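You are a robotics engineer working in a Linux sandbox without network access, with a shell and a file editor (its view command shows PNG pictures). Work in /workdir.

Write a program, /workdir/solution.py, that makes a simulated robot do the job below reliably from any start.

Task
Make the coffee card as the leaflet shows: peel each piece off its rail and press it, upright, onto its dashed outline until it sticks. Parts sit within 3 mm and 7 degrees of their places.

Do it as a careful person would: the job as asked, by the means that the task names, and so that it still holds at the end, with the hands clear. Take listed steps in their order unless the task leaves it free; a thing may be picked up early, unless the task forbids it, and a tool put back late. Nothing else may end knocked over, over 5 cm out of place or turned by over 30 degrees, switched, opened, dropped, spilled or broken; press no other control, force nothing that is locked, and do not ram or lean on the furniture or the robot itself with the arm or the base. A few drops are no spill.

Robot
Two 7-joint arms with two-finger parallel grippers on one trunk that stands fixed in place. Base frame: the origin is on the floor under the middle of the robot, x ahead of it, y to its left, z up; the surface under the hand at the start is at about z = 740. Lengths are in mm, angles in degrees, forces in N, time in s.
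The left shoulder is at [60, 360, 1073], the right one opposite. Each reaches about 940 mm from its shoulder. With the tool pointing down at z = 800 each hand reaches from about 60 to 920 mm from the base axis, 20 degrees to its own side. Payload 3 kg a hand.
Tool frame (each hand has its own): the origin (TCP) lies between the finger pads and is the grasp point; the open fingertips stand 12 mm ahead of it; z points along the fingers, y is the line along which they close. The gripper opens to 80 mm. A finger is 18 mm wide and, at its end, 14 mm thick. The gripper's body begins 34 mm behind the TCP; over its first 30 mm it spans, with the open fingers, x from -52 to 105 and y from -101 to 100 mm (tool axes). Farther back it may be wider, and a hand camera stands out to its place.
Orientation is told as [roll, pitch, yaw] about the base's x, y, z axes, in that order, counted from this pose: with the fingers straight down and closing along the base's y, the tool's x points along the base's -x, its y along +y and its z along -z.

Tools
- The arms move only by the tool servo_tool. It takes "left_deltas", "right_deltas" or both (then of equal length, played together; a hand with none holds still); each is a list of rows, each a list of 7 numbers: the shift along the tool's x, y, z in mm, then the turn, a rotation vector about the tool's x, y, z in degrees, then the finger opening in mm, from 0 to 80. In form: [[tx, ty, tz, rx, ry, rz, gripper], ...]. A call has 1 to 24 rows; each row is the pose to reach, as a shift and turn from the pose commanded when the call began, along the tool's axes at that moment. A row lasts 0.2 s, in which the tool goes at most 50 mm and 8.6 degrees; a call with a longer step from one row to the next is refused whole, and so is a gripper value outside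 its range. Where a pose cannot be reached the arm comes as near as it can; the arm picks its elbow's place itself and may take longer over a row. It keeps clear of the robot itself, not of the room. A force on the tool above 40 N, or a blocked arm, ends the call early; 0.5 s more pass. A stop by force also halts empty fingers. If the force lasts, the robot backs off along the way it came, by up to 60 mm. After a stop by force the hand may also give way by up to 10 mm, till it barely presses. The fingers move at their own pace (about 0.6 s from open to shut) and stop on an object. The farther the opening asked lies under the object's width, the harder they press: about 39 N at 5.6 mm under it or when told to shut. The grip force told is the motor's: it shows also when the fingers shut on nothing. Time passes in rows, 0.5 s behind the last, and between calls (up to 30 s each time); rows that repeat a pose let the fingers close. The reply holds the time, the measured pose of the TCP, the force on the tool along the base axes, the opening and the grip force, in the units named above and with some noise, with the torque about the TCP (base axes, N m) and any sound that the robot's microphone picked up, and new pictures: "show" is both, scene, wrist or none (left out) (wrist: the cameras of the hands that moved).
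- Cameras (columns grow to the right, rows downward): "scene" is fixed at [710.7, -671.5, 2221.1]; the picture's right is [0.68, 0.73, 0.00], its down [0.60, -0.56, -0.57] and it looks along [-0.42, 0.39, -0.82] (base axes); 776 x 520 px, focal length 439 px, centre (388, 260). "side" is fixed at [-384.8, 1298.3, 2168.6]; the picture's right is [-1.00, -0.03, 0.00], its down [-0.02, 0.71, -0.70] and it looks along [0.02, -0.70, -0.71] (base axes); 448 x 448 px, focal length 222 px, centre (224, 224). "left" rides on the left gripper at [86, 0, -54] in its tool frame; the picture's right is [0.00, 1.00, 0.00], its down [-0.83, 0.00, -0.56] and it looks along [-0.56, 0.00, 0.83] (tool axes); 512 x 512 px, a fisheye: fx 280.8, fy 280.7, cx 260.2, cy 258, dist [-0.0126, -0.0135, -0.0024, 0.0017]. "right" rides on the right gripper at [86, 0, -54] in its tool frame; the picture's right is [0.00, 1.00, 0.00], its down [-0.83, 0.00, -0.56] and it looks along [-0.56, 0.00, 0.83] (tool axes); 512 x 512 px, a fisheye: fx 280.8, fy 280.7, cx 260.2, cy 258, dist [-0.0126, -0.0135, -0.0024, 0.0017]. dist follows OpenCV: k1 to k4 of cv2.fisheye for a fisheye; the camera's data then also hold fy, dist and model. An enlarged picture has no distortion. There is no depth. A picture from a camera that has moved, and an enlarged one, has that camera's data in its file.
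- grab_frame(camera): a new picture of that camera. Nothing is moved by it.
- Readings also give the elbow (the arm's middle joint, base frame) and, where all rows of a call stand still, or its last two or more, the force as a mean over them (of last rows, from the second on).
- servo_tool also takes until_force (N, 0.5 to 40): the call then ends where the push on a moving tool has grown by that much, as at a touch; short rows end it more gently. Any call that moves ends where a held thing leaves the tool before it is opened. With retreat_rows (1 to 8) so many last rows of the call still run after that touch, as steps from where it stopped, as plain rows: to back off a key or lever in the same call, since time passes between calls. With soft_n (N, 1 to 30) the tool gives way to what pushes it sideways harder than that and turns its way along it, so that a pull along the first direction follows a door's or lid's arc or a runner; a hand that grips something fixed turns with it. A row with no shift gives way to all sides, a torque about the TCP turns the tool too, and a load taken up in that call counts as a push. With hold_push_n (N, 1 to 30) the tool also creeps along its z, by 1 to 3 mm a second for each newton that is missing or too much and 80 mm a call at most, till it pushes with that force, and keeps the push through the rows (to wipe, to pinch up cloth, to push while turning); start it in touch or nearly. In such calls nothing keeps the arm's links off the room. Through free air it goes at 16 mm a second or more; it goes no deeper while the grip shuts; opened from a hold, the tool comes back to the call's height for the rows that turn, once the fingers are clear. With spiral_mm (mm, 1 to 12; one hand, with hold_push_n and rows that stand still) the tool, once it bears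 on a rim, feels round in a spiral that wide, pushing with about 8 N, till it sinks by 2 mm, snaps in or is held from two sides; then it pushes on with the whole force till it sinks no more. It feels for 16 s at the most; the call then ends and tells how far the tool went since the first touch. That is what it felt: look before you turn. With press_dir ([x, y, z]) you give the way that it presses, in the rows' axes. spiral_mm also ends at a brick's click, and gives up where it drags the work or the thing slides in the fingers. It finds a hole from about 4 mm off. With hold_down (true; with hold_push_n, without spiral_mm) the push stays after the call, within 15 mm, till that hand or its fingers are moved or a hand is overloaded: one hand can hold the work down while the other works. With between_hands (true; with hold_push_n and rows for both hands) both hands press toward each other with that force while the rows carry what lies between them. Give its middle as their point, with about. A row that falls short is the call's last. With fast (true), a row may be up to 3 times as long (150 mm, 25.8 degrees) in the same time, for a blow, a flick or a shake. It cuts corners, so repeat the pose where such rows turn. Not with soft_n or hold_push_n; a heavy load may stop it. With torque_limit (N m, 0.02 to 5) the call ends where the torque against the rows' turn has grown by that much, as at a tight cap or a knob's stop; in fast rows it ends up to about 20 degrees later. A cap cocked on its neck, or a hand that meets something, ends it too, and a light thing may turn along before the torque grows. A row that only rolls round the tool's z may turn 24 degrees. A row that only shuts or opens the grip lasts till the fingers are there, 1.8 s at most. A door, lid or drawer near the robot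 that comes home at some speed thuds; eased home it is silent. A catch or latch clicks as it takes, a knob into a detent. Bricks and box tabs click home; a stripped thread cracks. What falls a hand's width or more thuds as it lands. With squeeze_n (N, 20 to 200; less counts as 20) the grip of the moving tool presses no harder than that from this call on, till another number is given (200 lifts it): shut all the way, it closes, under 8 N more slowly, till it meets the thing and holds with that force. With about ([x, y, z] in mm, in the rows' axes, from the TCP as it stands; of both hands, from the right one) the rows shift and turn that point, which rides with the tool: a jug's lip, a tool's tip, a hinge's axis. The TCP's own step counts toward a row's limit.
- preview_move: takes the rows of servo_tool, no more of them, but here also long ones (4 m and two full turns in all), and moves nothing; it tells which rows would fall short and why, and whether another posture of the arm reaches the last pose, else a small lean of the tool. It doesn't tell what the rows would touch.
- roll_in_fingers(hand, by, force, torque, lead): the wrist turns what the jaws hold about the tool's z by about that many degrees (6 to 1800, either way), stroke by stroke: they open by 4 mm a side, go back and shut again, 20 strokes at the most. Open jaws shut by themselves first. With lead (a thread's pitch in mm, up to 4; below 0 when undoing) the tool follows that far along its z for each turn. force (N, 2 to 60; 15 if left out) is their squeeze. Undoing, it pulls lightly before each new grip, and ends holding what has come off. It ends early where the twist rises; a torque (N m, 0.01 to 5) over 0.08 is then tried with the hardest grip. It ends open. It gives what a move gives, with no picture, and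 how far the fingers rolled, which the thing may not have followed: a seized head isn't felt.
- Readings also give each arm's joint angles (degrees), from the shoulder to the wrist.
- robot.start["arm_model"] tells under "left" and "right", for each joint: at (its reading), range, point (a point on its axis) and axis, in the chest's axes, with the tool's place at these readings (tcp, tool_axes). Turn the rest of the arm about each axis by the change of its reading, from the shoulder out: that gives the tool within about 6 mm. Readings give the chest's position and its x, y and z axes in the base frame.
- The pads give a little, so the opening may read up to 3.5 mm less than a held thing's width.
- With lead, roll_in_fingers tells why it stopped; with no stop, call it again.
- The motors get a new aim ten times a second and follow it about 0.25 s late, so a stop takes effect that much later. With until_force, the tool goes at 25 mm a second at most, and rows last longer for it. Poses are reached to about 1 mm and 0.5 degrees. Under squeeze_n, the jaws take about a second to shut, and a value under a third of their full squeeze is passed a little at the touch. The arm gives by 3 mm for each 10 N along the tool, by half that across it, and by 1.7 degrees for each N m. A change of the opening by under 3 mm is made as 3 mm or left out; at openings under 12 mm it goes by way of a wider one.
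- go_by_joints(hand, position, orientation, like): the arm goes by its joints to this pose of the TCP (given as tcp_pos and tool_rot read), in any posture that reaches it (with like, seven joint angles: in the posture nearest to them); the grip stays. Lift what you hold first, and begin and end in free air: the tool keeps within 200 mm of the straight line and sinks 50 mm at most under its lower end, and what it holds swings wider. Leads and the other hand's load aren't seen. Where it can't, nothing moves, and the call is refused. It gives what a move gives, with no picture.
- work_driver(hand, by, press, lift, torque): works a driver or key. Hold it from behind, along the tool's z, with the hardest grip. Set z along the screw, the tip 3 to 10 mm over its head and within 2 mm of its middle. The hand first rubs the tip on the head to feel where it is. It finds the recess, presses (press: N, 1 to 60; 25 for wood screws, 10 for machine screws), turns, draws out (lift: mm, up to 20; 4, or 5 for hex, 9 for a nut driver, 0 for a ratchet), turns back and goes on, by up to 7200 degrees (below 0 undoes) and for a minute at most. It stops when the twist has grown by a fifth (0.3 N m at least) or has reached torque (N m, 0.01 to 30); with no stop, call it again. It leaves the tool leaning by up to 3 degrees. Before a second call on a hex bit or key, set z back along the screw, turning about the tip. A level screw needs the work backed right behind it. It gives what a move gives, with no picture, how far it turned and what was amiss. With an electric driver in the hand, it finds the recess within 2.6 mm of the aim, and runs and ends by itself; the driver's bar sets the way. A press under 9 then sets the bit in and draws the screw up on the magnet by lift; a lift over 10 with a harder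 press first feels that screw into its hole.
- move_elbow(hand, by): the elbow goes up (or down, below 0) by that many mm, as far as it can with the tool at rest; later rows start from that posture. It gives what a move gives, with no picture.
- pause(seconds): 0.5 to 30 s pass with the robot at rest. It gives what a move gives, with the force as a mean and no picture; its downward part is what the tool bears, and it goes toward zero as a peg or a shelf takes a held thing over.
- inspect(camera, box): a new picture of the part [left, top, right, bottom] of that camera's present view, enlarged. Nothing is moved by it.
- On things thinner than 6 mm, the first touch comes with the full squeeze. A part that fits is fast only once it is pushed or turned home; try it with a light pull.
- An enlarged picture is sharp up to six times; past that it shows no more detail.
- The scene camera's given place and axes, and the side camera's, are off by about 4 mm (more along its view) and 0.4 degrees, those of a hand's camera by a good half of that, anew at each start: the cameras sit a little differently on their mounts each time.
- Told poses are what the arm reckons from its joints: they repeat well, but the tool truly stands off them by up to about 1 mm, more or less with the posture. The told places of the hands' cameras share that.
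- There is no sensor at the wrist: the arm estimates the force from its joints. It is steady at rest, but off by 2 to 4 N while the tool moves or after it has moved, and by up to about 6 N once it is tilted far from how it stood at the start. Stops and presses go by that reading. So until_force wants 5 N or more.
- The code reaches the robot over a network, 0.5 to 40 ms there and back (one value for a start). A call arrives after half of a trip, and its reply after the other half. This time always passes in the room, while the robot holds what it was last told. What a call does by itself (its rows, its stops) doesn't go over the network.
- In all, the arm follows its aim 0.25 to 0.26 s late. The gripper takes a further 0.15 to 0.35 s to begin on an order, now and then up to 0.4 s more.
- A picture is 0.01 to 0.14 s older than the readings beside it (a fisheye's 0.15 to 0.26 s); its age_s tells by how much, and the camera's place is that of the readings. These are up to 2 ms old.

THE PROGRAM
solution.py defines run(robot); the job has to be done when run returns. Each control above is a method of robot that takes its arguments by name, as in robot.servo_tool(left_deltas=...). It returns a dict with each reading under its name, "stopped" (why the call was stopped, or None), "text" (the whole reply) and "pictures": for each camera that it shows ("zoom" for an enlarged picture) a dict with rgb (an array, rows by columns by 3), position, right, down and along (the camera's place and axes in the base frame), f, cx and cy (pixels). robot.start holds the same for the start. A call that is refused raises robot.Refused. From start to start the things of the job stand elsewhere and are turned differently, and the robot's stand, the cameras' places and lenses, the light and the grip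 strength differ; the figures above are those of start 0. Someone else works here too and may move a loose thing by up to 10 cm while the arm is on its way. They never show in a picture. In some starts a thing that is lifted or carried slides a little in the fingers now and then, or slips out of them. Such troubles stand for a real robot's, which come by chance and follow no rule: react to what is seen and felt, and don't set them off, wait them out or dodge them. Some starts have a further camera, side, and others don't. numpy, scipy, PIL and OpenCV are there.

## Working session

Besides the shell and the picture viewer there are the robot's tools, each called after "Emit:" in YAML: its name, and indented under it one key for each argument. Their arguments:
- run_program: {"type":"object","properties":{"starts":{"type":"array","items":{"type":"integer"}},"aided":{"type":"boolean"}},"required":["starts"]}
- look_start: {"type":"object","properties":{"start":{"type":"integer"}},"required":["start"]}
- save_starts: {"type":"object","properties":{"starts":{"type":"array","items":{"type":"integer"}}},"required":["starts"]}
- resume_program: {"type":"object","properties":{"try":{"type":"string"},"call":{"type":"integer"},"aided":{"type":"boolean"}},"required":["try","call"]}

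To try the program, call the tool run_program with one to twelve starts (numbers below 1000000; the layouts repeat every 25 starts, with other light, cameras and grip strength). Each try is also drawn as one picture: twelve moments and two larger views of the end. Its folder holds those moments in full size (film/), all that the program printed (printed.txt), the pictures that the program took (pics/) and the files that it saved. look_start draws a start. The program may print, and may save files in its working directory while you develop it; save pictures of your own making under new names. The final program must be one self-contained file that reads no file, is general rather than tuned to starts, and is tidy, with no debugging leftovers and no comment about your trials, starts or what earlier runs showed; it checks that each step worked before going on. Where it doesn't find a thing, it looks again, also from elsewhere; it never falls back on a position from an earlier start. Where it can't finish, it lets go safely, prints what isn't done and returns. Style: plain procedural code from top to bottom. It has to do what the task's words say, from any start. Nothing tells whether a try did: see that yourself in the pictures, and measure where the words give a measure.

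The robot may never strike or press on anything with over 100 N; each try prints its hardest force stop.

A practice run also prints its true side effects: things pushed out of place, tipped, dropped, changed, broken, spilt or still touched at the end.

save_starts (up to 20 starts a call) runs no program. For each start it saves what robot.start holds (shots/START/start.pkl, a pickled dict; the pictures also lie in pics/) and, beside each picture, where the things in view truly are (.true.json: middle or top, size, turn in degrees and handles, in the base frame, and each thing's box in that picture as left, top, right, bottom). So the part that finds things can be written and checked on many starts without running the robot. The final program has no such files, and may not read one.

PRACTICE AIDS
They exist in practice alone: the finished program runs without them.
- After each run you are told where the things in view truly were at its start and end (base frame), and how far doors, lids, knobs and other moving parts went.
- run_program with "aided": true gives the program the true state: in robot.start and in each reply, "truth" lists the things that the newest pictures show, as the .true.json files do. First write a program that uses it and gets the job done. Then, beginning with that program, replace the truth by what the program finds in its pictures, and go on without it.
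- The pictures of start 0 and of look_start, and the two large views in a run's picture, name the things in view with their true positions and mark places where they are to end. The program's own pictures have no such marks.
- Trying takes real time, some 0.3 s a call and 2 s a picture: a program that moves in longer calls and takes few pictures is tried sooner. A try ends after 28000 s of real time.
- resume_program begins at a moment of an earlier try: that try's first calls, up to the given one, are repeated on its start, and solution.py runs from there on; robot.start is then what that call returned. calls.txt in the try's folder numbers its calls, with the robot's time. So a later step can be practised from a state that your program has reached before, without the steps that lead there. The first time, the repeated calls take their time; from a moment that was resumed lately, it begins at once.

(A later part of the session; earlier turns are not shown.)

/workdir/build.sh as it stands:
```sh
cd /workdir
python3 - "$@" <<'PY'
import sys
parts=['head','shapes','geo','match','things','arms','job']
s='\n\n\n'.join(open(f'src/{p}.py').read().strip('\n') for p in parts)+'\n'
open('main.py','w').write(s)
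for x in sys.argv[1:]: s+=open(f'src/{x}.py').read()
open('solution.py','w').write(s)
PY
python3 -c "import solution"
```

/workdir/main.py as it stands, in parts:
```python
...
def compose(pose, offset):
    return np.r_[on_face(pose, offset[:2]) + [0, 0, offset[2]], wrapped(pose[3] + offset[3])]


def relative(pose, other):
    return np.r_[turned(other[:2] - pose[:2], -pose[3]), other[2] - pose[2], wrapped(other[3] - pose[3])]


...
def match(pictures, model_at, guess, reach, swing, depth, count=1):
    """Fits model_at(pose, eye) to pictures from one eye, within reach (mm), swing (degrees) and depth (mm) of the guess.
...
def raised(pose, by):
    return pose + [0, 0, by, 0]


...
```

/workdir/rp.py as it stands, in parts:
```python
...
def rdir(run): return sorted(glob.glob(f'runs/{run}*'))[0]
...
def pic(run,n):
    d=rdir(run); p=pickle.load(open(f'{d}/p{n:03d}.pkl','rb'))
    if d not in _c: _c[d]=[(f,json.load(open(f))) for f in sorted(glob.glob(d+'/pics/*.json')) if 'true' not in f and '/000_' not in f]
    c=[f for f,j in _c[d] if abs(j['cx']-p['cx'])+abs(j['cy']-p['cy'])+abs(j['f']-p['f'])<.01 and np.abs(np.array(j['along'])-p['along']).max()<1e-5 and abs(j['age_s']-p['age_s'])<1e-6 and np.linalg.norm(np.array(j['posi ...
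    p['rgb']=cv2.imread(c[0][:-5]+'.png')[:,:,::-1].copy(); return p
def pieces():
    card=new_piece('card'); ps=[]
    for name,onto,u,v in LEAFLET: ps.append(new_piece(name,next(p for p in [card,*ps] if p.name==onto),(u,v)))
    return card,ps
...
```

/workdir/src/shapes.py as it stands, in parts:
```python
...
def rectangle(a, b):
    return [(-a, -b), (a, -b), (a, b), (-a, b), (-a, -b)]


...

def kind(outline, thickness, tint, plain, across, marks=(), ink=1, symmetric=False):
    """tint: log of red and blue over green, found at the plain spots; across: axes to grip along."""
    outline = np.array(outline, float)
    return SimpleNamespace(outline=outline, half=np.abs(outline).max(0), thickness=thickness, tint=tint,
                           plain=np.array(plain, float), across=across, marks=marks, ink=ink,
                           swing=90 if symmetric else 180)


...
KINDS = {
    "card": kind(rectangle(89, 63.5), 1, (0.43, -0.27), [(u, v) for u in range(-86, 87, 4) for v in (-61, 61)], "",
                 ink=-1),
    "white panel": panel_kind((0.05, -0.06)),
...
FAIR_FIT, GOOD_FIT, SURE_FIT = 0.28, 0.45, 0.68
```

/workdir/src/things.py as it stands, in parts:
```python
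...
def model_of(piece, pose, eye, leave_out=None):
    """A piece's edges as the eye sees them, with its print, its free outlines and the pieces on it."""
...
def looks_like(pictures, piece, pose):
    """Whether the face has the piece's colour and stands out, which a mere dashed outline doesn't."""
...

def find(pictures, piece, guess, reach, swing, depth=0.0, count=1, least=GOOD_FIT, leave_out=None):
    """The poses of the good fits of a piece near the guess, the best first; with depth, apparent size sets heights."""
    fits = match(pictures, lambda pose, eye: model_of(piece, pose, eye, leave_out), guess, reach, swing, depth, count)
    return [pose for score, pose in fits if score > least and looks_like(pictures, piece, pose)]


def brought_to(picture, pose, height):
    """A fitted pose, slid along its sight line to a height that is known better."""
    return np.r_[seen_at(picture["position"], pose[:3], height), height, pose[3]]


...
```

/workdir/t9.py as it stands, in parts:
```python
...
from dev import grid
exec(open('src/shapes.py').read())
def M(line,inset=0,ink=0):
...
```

```bash
cd /workdir && grep -v '\.\.\.$' runs/020_start1/log.txt | cut -c1-180 | awk '/^tan panel/{n++} n>=1 && n<=2' | head -70
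```

```text
tan panel l/0/0
 228.9          l 9 [681.2, 384.0, 784.7, -89.8] err [-0.3, -0.0, 0.0, 0.1] F [-0.9, -4.4, 0.1] gap 61.6 0.0  
 228.9     find tan panel pic 38 n 1 [0.89] [682.91, 384.64, 761.82, -90.11] dz 3.12 guess [681.51, 384.0, 758.7, -89.89] t 1.8
 231.6          l 2 [682.9, 384.4, 771.0, -90.4] err [0.0, -0.1, -0.7, -0.3] F [-0.3, -1.6, -0.6] gap 61.6 0.0  
 232.6          l 2 [683.6, 384.6, 763.7, -90.3] err [0.7, 0.1, 0.0, -0.2] F [-1.6, -2.2, 0.4] gap 61.6 0.0  
 236.1          l 16 [683.4, 384.7, 751.5, -90.3] err [0.3, 0.2, 5.8, -0.2] F [-0.8, -3.3, 0.4] gap 61.6 0.2 stopped in row 15 (left hand): TOUCH 
 237.0          l 2 [682.9, 383.9, 759.2, -90.3] err [0.0, -0.5, 0.2, -0.2] F [0.0, -0.6, -0.4] gap 61.6 0.1  
 237.9          l 2 [682.6, 383.9, 759.1, -90.3] err [-0.3, -0.5, 0.1, -0.2] F [-1.1, -1.1, -0.7] gap 57.9 0.2  
 238.9          l 2 [682.6, 383.9, 759.2, -90.3] err [-0.3, -0.5, 0.2, -0.2] F [0.2, -0.3, -1.2] gap 55.0 17.3  
 240.0          l 3 [683.1, 384.8, 763.8, -90.3] err [0.2, 0.5, 0.3, -0.2] F [-2.3, -1.3, -1.6] gap 55.0 18.1  
 241.2          l 3 [682.7, 384.3, 784.9, -90.3] err [-0.2, -0.1, 0.4, -0.2] F [-0.4, -1.3, -2.9] gap 55.0 18.6  
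 241.2   pick_up => [-0.47, 0.29, 2.3, 0.19] mat 751.5 
 244.3          l 13 [712.8, 158.0, 778.2, -90.3] err [-0.2, -0.4, 0.1, -0.1] F [-0.3, -3.1, -1.3] gap 55.0 18.5  
 244.3     held tan panel pic 39 [0.57] shift [0.99, 0.82, 0.0, -0.23] now [0.52, 1.1, 2.3, -0.04]
 244.3     find card pic 39 n 0 [0.9] [683.2, 159.05, 752.5, -90.36] dz 0.0 guess [682.83, 158.9, 752.5, -90.04] t 0.4
 246.5          l 4 [712.3, 159.5, 792.7, -90.3] err [0.1, 0.1, -0.4, -0.3] F [0.3, -1.8, -0.5] gap 55.0 18.6  
 246.5     held tan panel pic 40 [0.72] shift [-1.14, -0.01, 0.0, 0.04] now [-0.61, 1.09, 2.3, -0.0]
 246.5     find card pic 40 n 0 [0.89] [683.33, 159.24, 752.5, -90.26] dz 0.0 guess [682.83, 158.9, 752.5, -90.04] t 0.4
 250.9          l 15 [660.2, 158.2, 1061.1, -0.3] err [-0.4, 0.5, -0.4, -0.3] F [0.0, 0.1, 0.1] gap 55.0 19.2  
 250.9     find card pic 47 n 0 [0.12] [679.18, 177.73, 755.32, -90.24] dz 2.82 guess [681.69, 157.59, 752.5, -90.23] t 0.7
 250.9     find card pic 47 n 0 [0.25] [589.85, 71.29, 754.62, -90.52] dz 2.12 guess [681.69, 157.59, 752.5, -90.23] t 5.2
 250.9   survey => False S! [681.69, 157.59, 751.5, -90.23] {'red cup': 1, 'heart': 3, 'tan panel': 0, 'white panel': 0, 'oval': 1, 'banner': 1, 'steam': 3, 'yellow cup': 1, 'teal 
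 260.8          l 15 [712.5, 158.2, 778.4, -90.1] err [0.2, -0.1, 0.3, -0.1] F [0.0, 0.0, -0.1] gap 55.0 18.5  
 260.8     held tan panel pic 48 [0.81] shift [0.07, 0.25, 0.0, -0.0] now [-0.55, 1.34, 2.3, -0.0]
 260.8     find card pic 48 n 0 [0.9] [683.42, 158.85, 752.5, -90.37] dz 0.0 guess [682.83, 158.9, 752.5, -90.04] t 0.4
 260.8   lay_down => False LAYFAIL
 262.8          l 2 [712.5, 158.3, 778.5, -90.1] err [0.2, 0.0, 0.4, -0.1] F [0.0, 0.0, -0.2] gap 62.0 0.1  
 263.9          l 3 [712.6, 158.3, 785.0, -90.1] err [0.3, 0.1, 0.5, -0.1] F [-0.7, -2.8, -1.6] gap 62.0 0.1  
 267.5          l 15 [661.3, 157.9, 1061.5, -0.3] err [-0.3, 0.3, 0.0, -0.3] F [-0.2, -1.2, -0.9] gap 62.0 0.1  
 267.5     find card pic 55 n 1 [0.78] [683.08, 158.05, 754.12, -90.08] dz 1.62 guess [682.36, 157.3, 752.5, -90.21] t 0.8
 267.5     find red cup pic 55 n 1 [0.87, 0.86, 0.85, 0.47, 0.44, 0.44, 0.34] [597.25, -10.36, 763.79, -90.21] dz 1.29 guess [682.36, 157.3, 762.5, -90.21] t 1.5
 267.5     find heart pic 55 n 3 [0.84, 0.83, 0.82, 0.63, 0.59, 0.59, 0.4, 0.4, 0.28] [761.17, -120.02, 766.0, -90.22] dz 3.5 guess [682.36, 157.3, 762.5, -90.21] t 1.4
 267.5     find tan panel pic 55 n 1 [0.75, 0.56, 0.56, 0.51, 0.44, 0.42, 0.41] [712.61, 158.2, 758.0, -89.96] dz -3.5 guess [682.36, 157.3, 761.5, -90.21] t 2.4
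 267.5     find oval pic 55 n 1 [0.92, 0.77, 0.54, 0.52, 0.51, 0.49, 0.46] [774.55, 429.31, 761.29, -90.2] dz -1.21 guess [682.36, 157.3, 762.5, -90.21] t 1.5
 267.5     find banner pic 55 n 3 [0.92, 0.7, 0.7, 0.66, 0.64, 0.63, 0.62] [772.65, 337.48, 764.93, -90.23] dz 2.43 guess [682.36, 157.3, 762.5, -90.21] t 1.6
 267.5     find steam pic 55 n 3 [0.95, 0.95, 0.95, 0.46, 0.42, 0.42, 0.34, 0.33, 0.27] [681.66, -10.92, 766.0, -90.71] dz 3.5 guess [682.36, 157.3, 762.5, -90.21] t 1.5
 267.5     find yellow cup pic 55 n 1 [0.87, 0.86, 0.85, 0.47, 0.44, 0.44, 0.34] [597.25, -10.36, 763.79, -90.21] dz 1.29 guess [682.36, 157.3, 762.5, -90.21] t 1.5
 267.5     find teal cup pic 55 n 1 [0.87, 0.86, 0.85, 0.47, 0.44, 0.44, 0.34] [597.25, -10.36, 763.79, -90.21] dz 1.29 guess [682.36, 157.3, 762.5, -90.21] t 1.6
 267.5   survey => True S [682.36, 157.3, 751.5, -90.21] {'red cup': 1, 'heart': 3, 'tan panel': 1, 'oval': 1, 'banner': 1, 'steam': 3, 'yellow cup': 1, 'teal cup': 1}
 267.5   choose => 
tan panel l/0/0
 285.5          l 15 [711.4, 158.0, 784.4, -90.1] err [0.1, -0.2, -0.1, -0.1] F [0.3, -1.0, -0.1] gap 62.0 0.1  
 285.5     find tan panel pic 56 n 1 [0.91] [713.77, 158.91, 754.45, -89.96] dz -4.05 guess [711.35, 158.2, 758.5, -89.96] t 1.7
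 288.2          l 2 [714.1, 160.3, 766.3, -90.1] err [0.4, -0.4, -0.2, -0.1] F [0.0, -2.1, -1.1] gap 62.0 0.0  
 289.1          l 2 [713.7, 160.4, 759.0, -90.1] err [-0.1, -0.2, 0.5, -0.1] F [-0.5, -1.5, 0.1] gap 62.0 0.1  
 290.9          l 11 [714.5, 160.1, 754.5, -90.0] err [0.7, -0.5, 9.0, -0.0] F [-0.7, -2.1, 2.3] gap 62.0 0.1 stopped in row 6 (left hand): TOUCH 
 291.6          l 1 [713.7, 160.6, 754.4, -90.0] err [-0.0, -0.1, -0.3, -0.0] F [0.2, -2.5, 2.1] gap 62.0 0.0  
 292.8          l 2 [713.8, 160.6, 754.4, -90.0] err [0.1, -0.1, -0.3, -0.0] F [0.2, -2.5, 2.1] gap 58.1 0.0  
 294.1          l 2 [713.8, 160.6, 754.4, -90.0] err [0.1, -0.1, -0.3, -0.0] F [0.1, -2.5, 2.2] gap 54.1 0.0  
 294.1   pick_up => None mat 751.5 PICKFAIL
 295.2          l 2 [713.8, 160.6, 754.4, -90.0] err [0.1, -0.1, -0.3, -0.0] F [0.1, -2.5, 2.0] gap 62.0 0.1  
 297.0          l 6 [714.1, 160.7, 784.9, -90.0] err [0.4, 0.0, 0.4, -0.0] F [-0.8, -1.9, -1.8] gap 62.0 0.0  
 300.5          l 15 [661.5, 157.7, 1061.8, -0.2] err [-0.8, 0.4, 0.3, -0.2] F [-0.2, -1.3, -2.3] gap 62.0 0.0  
 300.5     find card pic 63 n 1 [0.77] [682.93, 158.45, 754.01, -90.09] dz 1.51 guess [681.54, 157.37, 752.5, -90.0] t 0.8
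 300.5     find red cup pic 63 n 1 [0.86, 0.85, 0.85, 0.47, 0.45, 0.38, 0.35] [597.33, -10.82, 762.44, -90.06] dz -0.06 guess [681.54, 157.37, 762.5, -90.0] t 1.6
 300.5     find heart pic 63 n 3 [0.85, 0.85, 0.83, 0.63, 0.6, 0.59, 0.48, 0.46, 0.39] [761.14, -10.19, 766.0, -90.24] dz 3.5 guess [681.54, 157.37, 762.5, -90.0] t 1.4
 300.5     find tan panel pic 63 n 1 [0.76, 0.56, 0.53, 0.51, 0.48, 0.43, 0.43] [711.81, 158.65, 758.0, -89.82] dz -3.5 guess [681.54, 157.37, 761.5, -90.0] t 2.5
 300.5     find oval pic 63 n 1 [0.92, 0.77, 0.58, 0.54, 0.49, 0.48, 0.46] [774.47, 429.67, 760.78, -90.19] dz -1.72 guess [681.54, 157.37, 762.5, -90.0] t 1.5
 300.5     find banner pic 63 n 4 [0.94, 0.75, 0.72, 0.7, 0.69, 0.68, 0.63] [773.53, 338.58, 762.52, -90.0] dz 0.02 guess [681.54, 157.37, 762.5, -90.0] t 1.7
 300.5     find steam pic 63 n 3 [0.95, 0.95, 0.95, 0.46, 0.43, 0.41, 0.33, 0.32, 0.26] [681.19, -120.13, 766.0, -90.86] dz 3.5 guess [681.54, 157.37, 762.5, -90.0] t 1.5
 300.5     find yellow cup pic 63 n 1 [0.86, 0.85, 0.85, 0.47, 0.45, 0.38, 0.35] [597.33, -10.82, 762.44, -90.06] dz -0.06 guess [681.54, 157.37, 762.5, -90.0] t 1.5
 300.5     find teal cup pic 63 n 1 [0.86, 0.85, 0.85, 0.47, 0.45, 0.38, 0.35] [597.33, -10.82, 762.44, -90.06] dz -0.06 guess [681.54, 157.37, 762.5, -90.0] t 1.5
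 300.5   survey => True S [681.54, 157.37, 751.5, -90.0] {'red cup': 1, 'heart': 3, 'tan panel': 1, 'oval': 1, 'banner': 1, 'steam': 3, 'yellow cup': 1, 'teal cup': 1}
 300.5   choose => 
```

```bash
cd /workdir && grep -h 'find card\|held' runs/020_start0/log.txt | cut -c1-170 | sed -n '1,6p'; grep -h -A1 'held heart' runs/020_start0/log.txt runs/020_start12/log.txt | grep -v '^--' | grep held | cut -c1-170; cat > t26.py <<'E'
from rp import *
import sys
ims=[]
for a in sys.argv[1:]:
    run,n=a.split(':'); p=pic(run,int(n)); ims.append(cv2.resize(p['rgb'],(480,480),interpolation=cv2.INTER_AREA))
while len(ims)%3: ims.append(ims[0]*0)
cv2.imwrite('my/a.png',np.vstack([np.hstack(ims[i:i+3]) for i in range(0,len(ims),3)])[:,:,::-1])
E
```

```text
   5.1     find card pic 7 n 1 [0.74] [679.53, 60.3, 752.99, -89.62] dz 0.99 guess [678.63, 58.48, 752.0, -90.0] t 0.8
  41.4     held white panel pic 9 [0.84] shift [-0.06, -0.3, 0.0, 0.0] now [0.27, -0.17, 3.2, -0.06]
  41.4     find card pic 9 n 1 [0.57] [679.38, 68.92, 752.1, -89.64] dz 0.0 guess [679.89, 60.43, 752.1, -89.62] t 0.3
  44.6     held white panel pic 10 [0.86] shift [0.19, -0.07, 0.0, 0.02] now [0.46, -0.24, 3.2, -0.04]
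  49.2     find card pic 11 n 1 [0.74] [679.45, 59.74, 752.1, -89.69] dz 0.0 guess [679.38, 68.92, 752.1, -89.64] t 0.3
  49.2   ERR white_panel left -90 0 arm -0.69 -0.33 held 0.05 0.03 parent 9.15 -0.01 total 8.51 -0.31 turn 0.05 dz 0.3
 559.4     held heart pic 72 [0.55] shift [0.2, 0.17, 0.0, -0.96] now [0.29, 0.3, 4.0, 178.39]
 562.1     held heart pic 73 [0.6] shift [-0.02, -0.29, 0.0, -1.56] now [0.27, 0.02, 4.0, 176.82]
 599.6     held heart pic 77 [0.41] shift [-0.58, 0.39, 0.0, -0.06] now [-0.26, 0.55, 3.7, -179.81]
 602.3     held heart pic 78 [0.54] shift [0.51, -0.05, 0.0, 0.76] now [0.25, 0.5, 3.7, -179.04]
 637.1     held heart pic 82 [0.34] shift [-8.01, 0.6, 0.0, 6.91] now [-7.49, 0.68, 3.0, -172.75]
 639.8     held heart pic 83 [0.44] shift [8.27, -0.4, 0.0, 352.39] now [0.78, 0.28, 3.0, 179.64]
 641.5     held heart pic 84 [0.46] shift [-0.71, 0.11, 0.0, 0.29] now [0.08, 0.39, 3.0, 179.93]
 580.7     held heart pic 80 [0.55] shift [0.23, -0.38, 0.0, -0.29] now [-0.16, -0.14, 3.82, 179.69]
 583.3     held heart pic 81 [0.65] shift [-0.08, -0.26, 0.0, -0.63] now [-0.24, -0.4, 3.82, 179.06]
 618.3     held heart pic 85 [0.38] shift [-8.21, 2.82, 0.0, 16.09] now [-7.87, 2.07, 3.5, -163.65]
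 620.9     held heart pic 86 [0.62] shift [7.95, -2.17, 0.0, 342.56] now [0.08, -0.1, 3.5, 178.91]
 622.4     held heart pic 87 [0.55] shift [-0.24, -0.19, 0.0, -358.56] now [-0.16, -0.29, 3.5, -179.65]
 656.0     held heart pic 91 [0.35] shift [-8.35, 1.82, 0.0, 6.18] now [-8.4, 1.67, 3.7, -173.62]
 658.6     held heart pic 92 [0.55] shift [8.48, -2.15, 0.0, 352.53] now [0.08, -0.48, 3.7, 178.91]
 660.2     held heart pic 93 [0.42] shift [-0.32, 0.01, 0.0, 0.5] now [-0.23, -0.47, 3.7, 179.4]
```

```bash
cd /workdir && python3 t26.py 020_start0:9 020_start1:39 020_start0:82 020_start12:85 020_start12:86 020_start1:42
```

```text
(no output)
```

View /workdir/my/a.png

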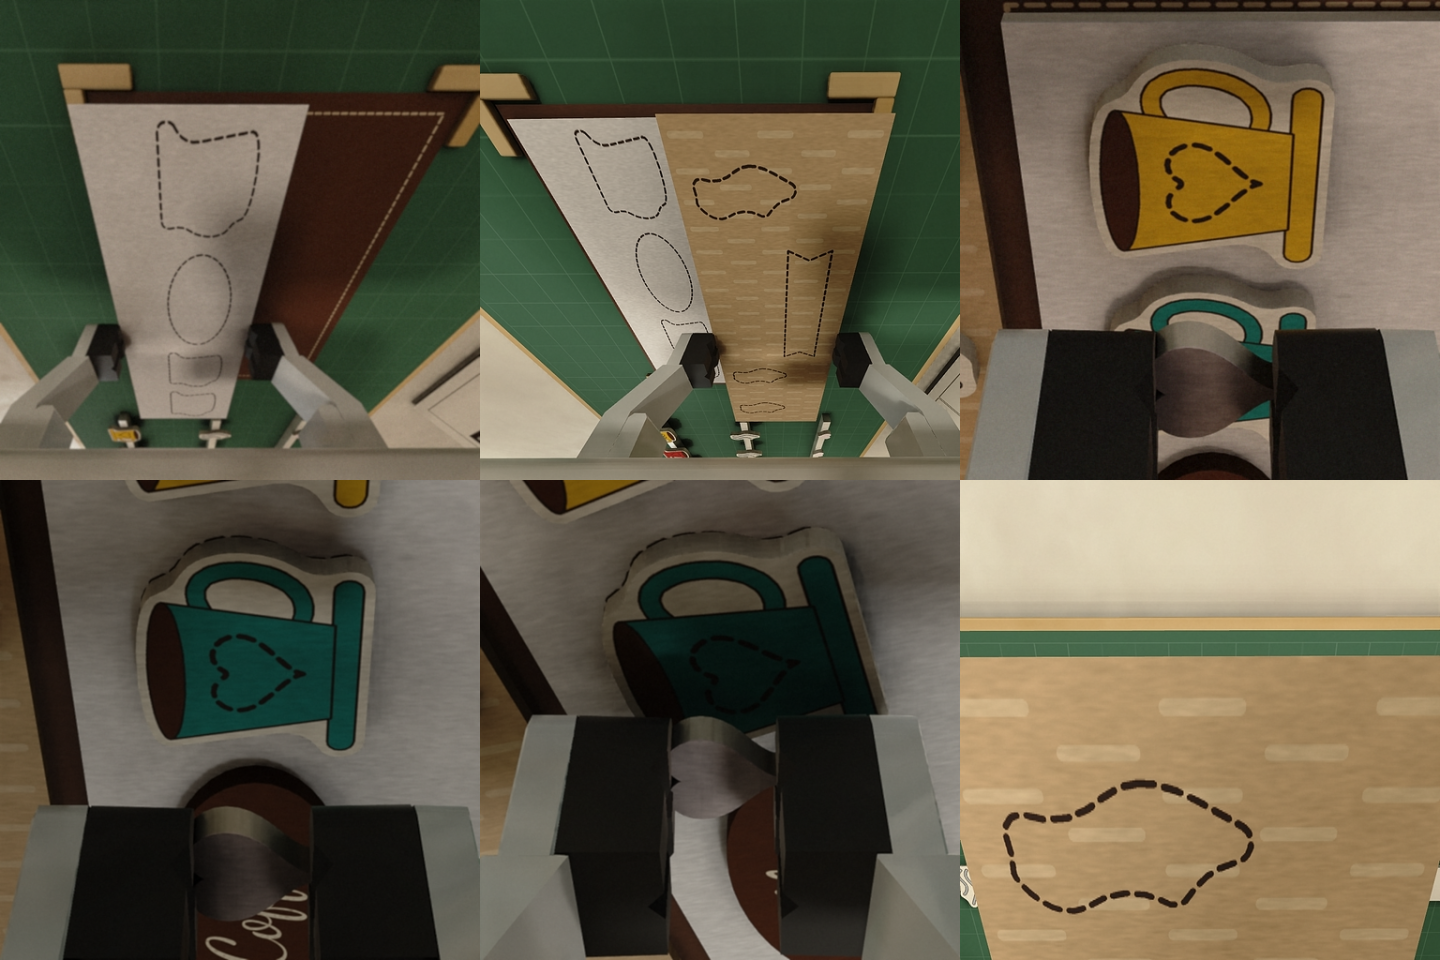

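```bash
cd /workdir && grep -v '\.\.\.$' runs/020_start23/log.txt | cut -c1-160 | awk '/^banner/{n++} /^steam/{n=0} n>=1' | awk '/lay_down =>/{p=1} /choose/{p=0} p' | grep -v ERR; grep -h -B8 LAYFAIL runs/020_start12/log.txt | grep -v '\.\.\.$' | cut -c1-230; grep -h 'find teal' runs/020_start12/log.txt | cut -c1-170 | head -4
```

```text
 299.2   lay_down => True 
 299.2     find tan panel pic 37 n 1 [0.79] [760.1, 10.17, 754.2, -90.11] dz 0.0 guess [760.4, 10.24, 754.2, -89.62] t 0.2
 299.2     find banner pic 37 n 1 [0.85] [771.76, 30.13, 757.2, -89.53] dz 0.0 guess [771.64, 29.85, 757.2, -90.11] t 0.2
 299.2   check_place => True -0.3,0.1,0.6
 300.9          l 2 [772.5, 30.3, 784.1, -89.4] err [0.1, -0.1, -0.1, -0.1] F [0.3, -0.1, 0.0] gap 0.0 31.3  
 301.6          l 1 [771.9, 30.7, 767.5, -89.4] err [0.2, 0.5, 0.3, 0.1] F [-0.4, 0.0, 0.5] gap 0.0 31.1  
 302.9          l 4 [772.0, 29.9, 760.1, -89.4] err [0.3, -0.3, -0.1, 0.1] F [-0.1, -0.7, 0.0] gap 0.0 31.3  
 304.9          l 9 [772.6, 29.8, 756.9, -89.4] err [0.8, -0.3, 6.7, 0.1] F [-0.9, -0.1, -0.6] gap 0.0 31.1 stopped in row 8 (left hand): TOUCH 
 307.8          l 12 [772.0, 29.9, 756.9, -89.4] err [1.7, -0.9, 7.5, 0.1] F [1.5, -1.1, 9.4] gap 0.0 31.5  
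 309.8          l 7 [772.0, 29.9, 756.9, -89.4] err [2.1, -1.1, 9.5, 0.1] F [-0.7, -0.2, 12.7] gap 0.0 31.0  
 311.1          l 4 [771.9, 30.0, 757.0, -89.4] err [-0.1, -0.0, 0.1, 0.1] F [0.6, -0.4, -0.3] gap 0.0 31.4  
 312.2          l 3 [771.8, 30.0, 767.5, -89.4] err [-0.2, -0.0, 0.3, 0.1] F [0.9, -0.1, 0.1] gap 0.0 31.2  
 313.5          l 4 [771.6, 29.9, 782.0, -89.4] err [-0.1, -0.3, -0.2, 0.1] F [-0.6, 1.8, -0.2] gap 70.1 0.0  
 313.5   press => True P
 313.5     find tan panel pic 38 n 1 [0.71] [760.01, 11.16, 754.2, -89.81] dz 0.0 guess [760.1, 10.17, 754.2, -90.11] t 0.2
 313.5     find banner pic 38 n 1 [0.89] [771.56, 30.06, 757.2, -89.42] dz 0.0 guess [771.44, 30.89, 757.2, -89.81] t 0.2
 313.5   check_place => True 0.8,0.1,0.4
 339.4   lay_down => True 
 339.4     find white panel pic 43 n 1 [0.66] [698.31, 11.06, 754.2, -89.82] dz 0.0 guess [698.31, 11.09, 754.2, -89.8] t 0.2
 339.4     find oval pic 43 n 1 [0.8] [704.17, 29.17, 757.2, -89.79] dz 0.0 guess [703.75, 29.48, 757.2, -89.82] t 0.1
 339.4   check_place => True 0.3,0.4,0.0
 341.2          l 2 [704.3, 28.3, 784.2, -90.9] err [-0.1, -0.3, -0.0, -0.2] F [0.0, 0.4, -1.0] gap 0.0 32.2  
 341.9          l 1 [704.6, 28.9, 767.9, -89.9] err [0.4, -0.3, 0.7, -0.1] F [0.3, -0.8, 1.9] gap 0.0 31.8  
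 343.2          l 4 [704.5, 29.1, 759.8, -89.9] err [0.3, -0.1, -0.4, -0.1] F [2.1, -0.3, 0.4] gap 0.0 31.7  
 345.1          l 9 [704.7, 29.1, 756.8, -89.9] err [0.5, -0.0, 6.6, -0.1] F [1.8, -0.4, 0.3] gap 0.0 32.0 stopped in row 7 (left hand): TOUCH 
 348.0          l 12 [704.3, 29.1, 756.6, -89.9] err [1.6, -0.9, 7.3, -0.1] F [2.0, -1.0, 11.0] gap 0.0 31.3  
 349.9          l 7 [704.4, 29.1, 756.5, -89.9] err [2.2, -1.1, 9.2, -0.1] F [0.2, 0.0, 14.7] gap 0.0 31.4  
 351.2          l 4 [704.3, 29.1, 756.8, -89.9] err [-0.0, -0.0, 0.0, -0.1] F [1.4, -0.9, 0.5] gap 0.0 32.1  
 352.3          l 3 [703.8, 29.6, 767.1, -89.9] err [-0.5, 0.5, -0.1, -0.1] F [3.1, -0.2, 0.9] gap 0.0 31.7  
 353.6          l 4 [704.1, 28.9, 781.9, -89.9] err [-0.1, -0.3, -0.3, -0.1] F [1.2, 0.1, -0.6] gap 60.3 0.0  
 353.6   press => True P
 353.6     find white panel pic 44 n 1 [0.78] [698.06, 10.83, 754.2, -89.82] dz 0.0 guess [698.31, 11.06, 754.2, -89.82] t 0.3
 353.6     find oval pic 44 n 1 [0.83] [704.2, 28.29, 757.2, -91.79] dz 0.0 guess [703.5, 29.25, 757.2, -89.82] t 0.1
 353.6   check_place => True 1.0,0.7,-2.0
 273.8          r 2 [645.8, -219.6, 758.8, 90.1] err [-0.4, -0.4, 0.0, -0.3] F [0.9, 0.0, -1.3] gap 34.4 0.3  
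 275.1          r 2 [645.7, -219.7, 758.7, 90.6] err [-0.5, -0.5, -0.1, 0.2] F [1.3, -0.2, -0.9] gap 30.4 0.0  
 276.2          r 2 [645.9, -219.2, 758.7, 90.7] err [-0.3, 0.0, -0.1, 0.3] F [1.5, 0.0, -0.8] gap 26.9 18.7  
 277.6          r 4 [646.2, -219.5, 763.2, 90.6] err [0.1, -0.2, -0.1, 0.2] F [0.6, -1.2, -1.8] gap 26.9 18.7  
 278.7          r 3 [645.5, -219.6, 783.8, 90.6] err [-0.6, -0.2, -0.5, 0.2] F [-0.1, -1.0, -2.1] gap 26.9 18.3  
 278.7   pick_up => [-0.05, -0.29, 3.6, 179.75] mat 751.3 
 281.0          r 14 [691.4, -22.8, 780.8, 91.1] err [-12.8, -56.7, 0.9, 0.1] F [-0.5, 0.5, -0.9] gap 26.0 0.0 stopped in row 9 (right hand): the held thing left the tool 
 281.0   lay_down => False LAYFAIL
   5.5     find teal cup pic 7 n 1 [0.84, 0.83, 0.82, 0.49, 0.46, 0.46, 0.39] [644.16, -109.19, 763.61, -89.99] dz 1.61 guess [728.95, 59.17, 762.0, -90.0] t 1.5
 267.3     find teal cup pic 36 n 1 [0.91] [646.16, -219.8, 762.85, -89.55] dz 3.35 guess [644.43, -219.58, 759.5, -89.99] t 0.2
 286.5     find teal cup pic 43 n 1 [0.81, 0.81, 0.71, 0.53, 0.51, 0.37, 0.36] [645.91, -165.37, 760.39, -89.68] dz -1.91 guess [728.61, 60.12, 762.3, -89.68] t 1.5
 304.7     find teal cup pic 44 n 1 [0.95] [679.52, -62.39, 753.78, -89.54] dz -5.52 guess [680.16, -58.98, 759.3, -89.68] t 0.2
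```

```bash
cd /workdir && python3 - <<'E'
def sub(path,old,new):
    s=open(path).read(); assert s.count(old)==1,(path,old,s.count(old)); open(path,'w').write(s.replace(old,new))
s=open('src/things.py').read()
i=s.index('def find(pictures'); j=s.index('def brought_to')
s=s[:i]+'''def fit(pictures, piece, guess, reach, swing, depth=0.0, count=1, leave_out=None):
    """The best fits of a piece near the guess as (score, pose); with depth, its apparent size sets its height."""
    return match(pictures, lambda pose, eye: model_of(piece, pose, eye, leave_out), guess, reach, swing, depth, count)


def find(pictures, piece, guess, reach, swing, depth=0.0, count=1, least=GOOD_FIT):
    """The poses of the fits that are good in shape and colour, the best first."""
    return [pose for score, pose in fit(pictures, piece, guess, reach, swing, depth, count)
            if score > least and looks_like(pictures, piece, pose)]


def track(picture, piece, guess, swing, least, leave_out=None):
    """The pose of a partly hidden piece, or None. Farther from the guess it has to fit clearly better."""
    (near_score, near), (far_score, far) = (fit([picture], piece, guess, reach, swing, leave_out=leave_out)[0]
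                                            for reach in (2.5, 12))
    if far_score > max(near_score + 0.1, GOOD_FIT):
        return far
    return near if near_score > least else None


'''+s[j:]
open('src/things.py','w').write(s)
sub('src/shapes.py','''    "card": kind(rectangle(89, 63.5), 1, (0.43, -0.27), [(u, v) for u in range(-86, 87, 4) for v in (-61, 61)], "",
                 ink=-1),''','''    "card": kind(rectangle(89, 63.5), 1, ink=-1),''')
sub('src/shapes.py','def kind(outline, thickness, tint, plain, across, marks=(), ink=1, symmetric=False):','def kind(outline, thickness, tint=None, plain=(), across="", marks=(), ink=1, symmetric=False):')
E
sh build.sh; cat > t27.py <<'E'
from rp import *
import re,ast
card,ps=pieces()
def lines(run): return open(rdir(run)+'/log.txt').read().split('\n')
for run in ('020_start0','020_start1','020_start12','020_start23'):
    Ls=lines(run); k=0
    for i,l in enumerate(Ls):
        m=re.match(r'.*held (white panel|heart) pic (\d+) (\[.*?\]) shift (\[.*?\]) now (\[.*?\])',l)
        if not m: continue
        tips=np.array(ast.literal_eval(re.search(r'[lr] \d+ (\[.*?\])',Ls[i-1])[1])); now=np.array(ast.literal_eval(m[5])); before=now-ast.literal_eval(m[4])
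        p=pic(run,int(m[2]))
        if m[1]=='heart':
            if abs(before[0])>3: before[[0,1,3]]=0,0,180
            out=[fit([p],ps[-1],compose(tips,before),r,12)[0] for r in (2.5,12)]
            print(run,'heart',m[2],[(round(s,2),np.round(relative(tips,q)[[0,1,3]],1).tolist()) for s,q in out])
        elif 'find card' in Ls[i+1]:
            k+=1
            if k>2: continue
            g=np.array(ast.literal_eval(re.search(r'guess (\[.*?\])',Ls[i+1])[1]))
            p['blind'].append((raised(compose(tips,now),-1.5),-ps[0].kind.half-3,ps[0].kind.half+3))
            out=[fit([p],card,g,r,3)[0] for r in (2.5,12)]
            print(run,'card',m[2],[(round(s,2),np.round(q,1).tolist()) for s,q in out],'guess',g)
E
python3 t27.py | sed 's/np.float64//g'
```

```text
020_start0 card 9 [((0.83), [679.4, 59.7, 752.1, -89.6]), ((0.57), [679.4, 68.9, 752.1, -89.6])] guess [679.89  60.43 752.1  -89.62]
020_start0 card 13 [((0.83), [679.3, 59.5, 752.1, -89.7]), ((0.57), [679.2, 68.7, 752.1, -89.7])] guess [679.45  59.74 752.1  -89.69]
020_start0 heart 72 [((0.57), [0.3, 0.3, 178.6]), ((0.54), [0.3, 0.3, 178.6])]
020_start0 heart 73 [((0.59), [0.3, -0.0, 177.1]), ((0.61), [0.3, -0.0, 177.0])]
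020_start0 heart 77 [((0.41), [-0.2, 0.6, -179.6]), ((0.42), [-0.2, 0.6, -179.7])]
020_start0 heart 78 [((0.55), [0.3, 0.5, -179.0]), ((0.54), [0.3, 0.5, -179.0])]
020_start0 heart 82 [((0.38), [0.4, 0.0, -179.9]), ((0.33), [-7.5, 0.6, -172.8])]
020_start0 heart 83 [((0.43), [0.8, 0.3, 179.6]), ((0.43), [0.8, 0.3, 179.6])]
020_start0 heart 84 [((0.46), [0.1, 0.3, 179.8]), ((0.47), [0.1, 0.3, 179.5])]
020_start1 card 10 [((0.89), [681.6, 159.8, 752.7, -89.9]), ((0.59), [681.4, 169.0, 752.7, -90.0])] guess [681.64 159.06 752.7  -90.  ]
020_start1 card 14 [((0.9), [682.3, 159.6, 752.7, -89.9]), ((0.63), [682.3, 169.1, 752.7, -89.9])] guess [682.28 159.82 752.7  -89.95]
020_start12 card 9 [((0.9), [727.4, 60.0, 751.9, -90.0]), ((0.59), [727.3, 69.2, 751.9, -90.0])] guess [729.7   59.44 751.9  -90.  ]
020_start12 card 13 [((0.93), [727.7, 60.0, 751.9, -90.0]), ((0.61), [727.7, 69.2, 751.9, -90.0])] guess [727.95  60.24 751.9  -90.  ]
020_start12 heart 80 [((0.49), [-0.2, -0.1, 179.9]), ((0.54), [-0.2, -0.1, 179.8])]
020_start12 heart 81 [((0.63), [-0.2, -0.4, 178.9]), ((0.65), [-0.2, -0.4, 178.9])]
020_start12 heart 85 [((0.34), [-0.3, -0.4, 178.7]), ((0.36), [-10.5, 1.3, 172.0])]
020_start12 heart 86 [((0.61), [0.2, -0.0, 177.5]), ((0.63), [0.2, -0.0, 177.5])]
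020_start12 heart 87 [((0.57), [-0.2, -0.3, -179.9]), ((0.55), [-0.2, -0.3, -179.9])]
020_start12 heart 91 [((0.28), [-1.9, 1.7, 176.5]), ((0.36), [-8.4, 1.7, -173.9])]
020_start12 heart 92 [((0.52), [0.1, -0.4, 179.3]), ((0.53), [0.1, -0.4, 179.3])]
020_start12 heart 93 [((0.42), [-0.3, -0.4, 179.5]), ((0.43), [-0.3, -0.4, 179.5])]
020_start23 card 10 [((0.91), [729.1, 10.0, 752.0, -90.1]), ((0.91), [729.1, 10.0, 752.0, -90.1])] guess [729.9   10.41 752.   -90.03]
020_start23 heart 61 [((0.61), [0.1, 0.0, -179.9]), ((0.56), [0.1, 0.0, -179.8])]
020_start23 heart 62 [((0.55), [0.8, -0.1, -179.8]), ((0.58), [0.8, -0.1, -179.8])]
020_start23 heart 66 [((0.45), [0.5, -0.2, 177.5]), ((0.46), [0.5, -0.2, 177.5])]
020_start23 heart 67 [((0.59), [0.2, 0.1, 179.6]), ((0.57), [0.2, 0.1, 179.7])]
020_start23 heart 71 [((0.38), [0.4, 0.0, 179.6]), ((0.42), [0.4, 0.0, 179.6])]
020_start23 heart 72 [((0.49), [0.5, -0.2, 178.8]), ((0.53), [0.5, -0.2, 178.8])]
```

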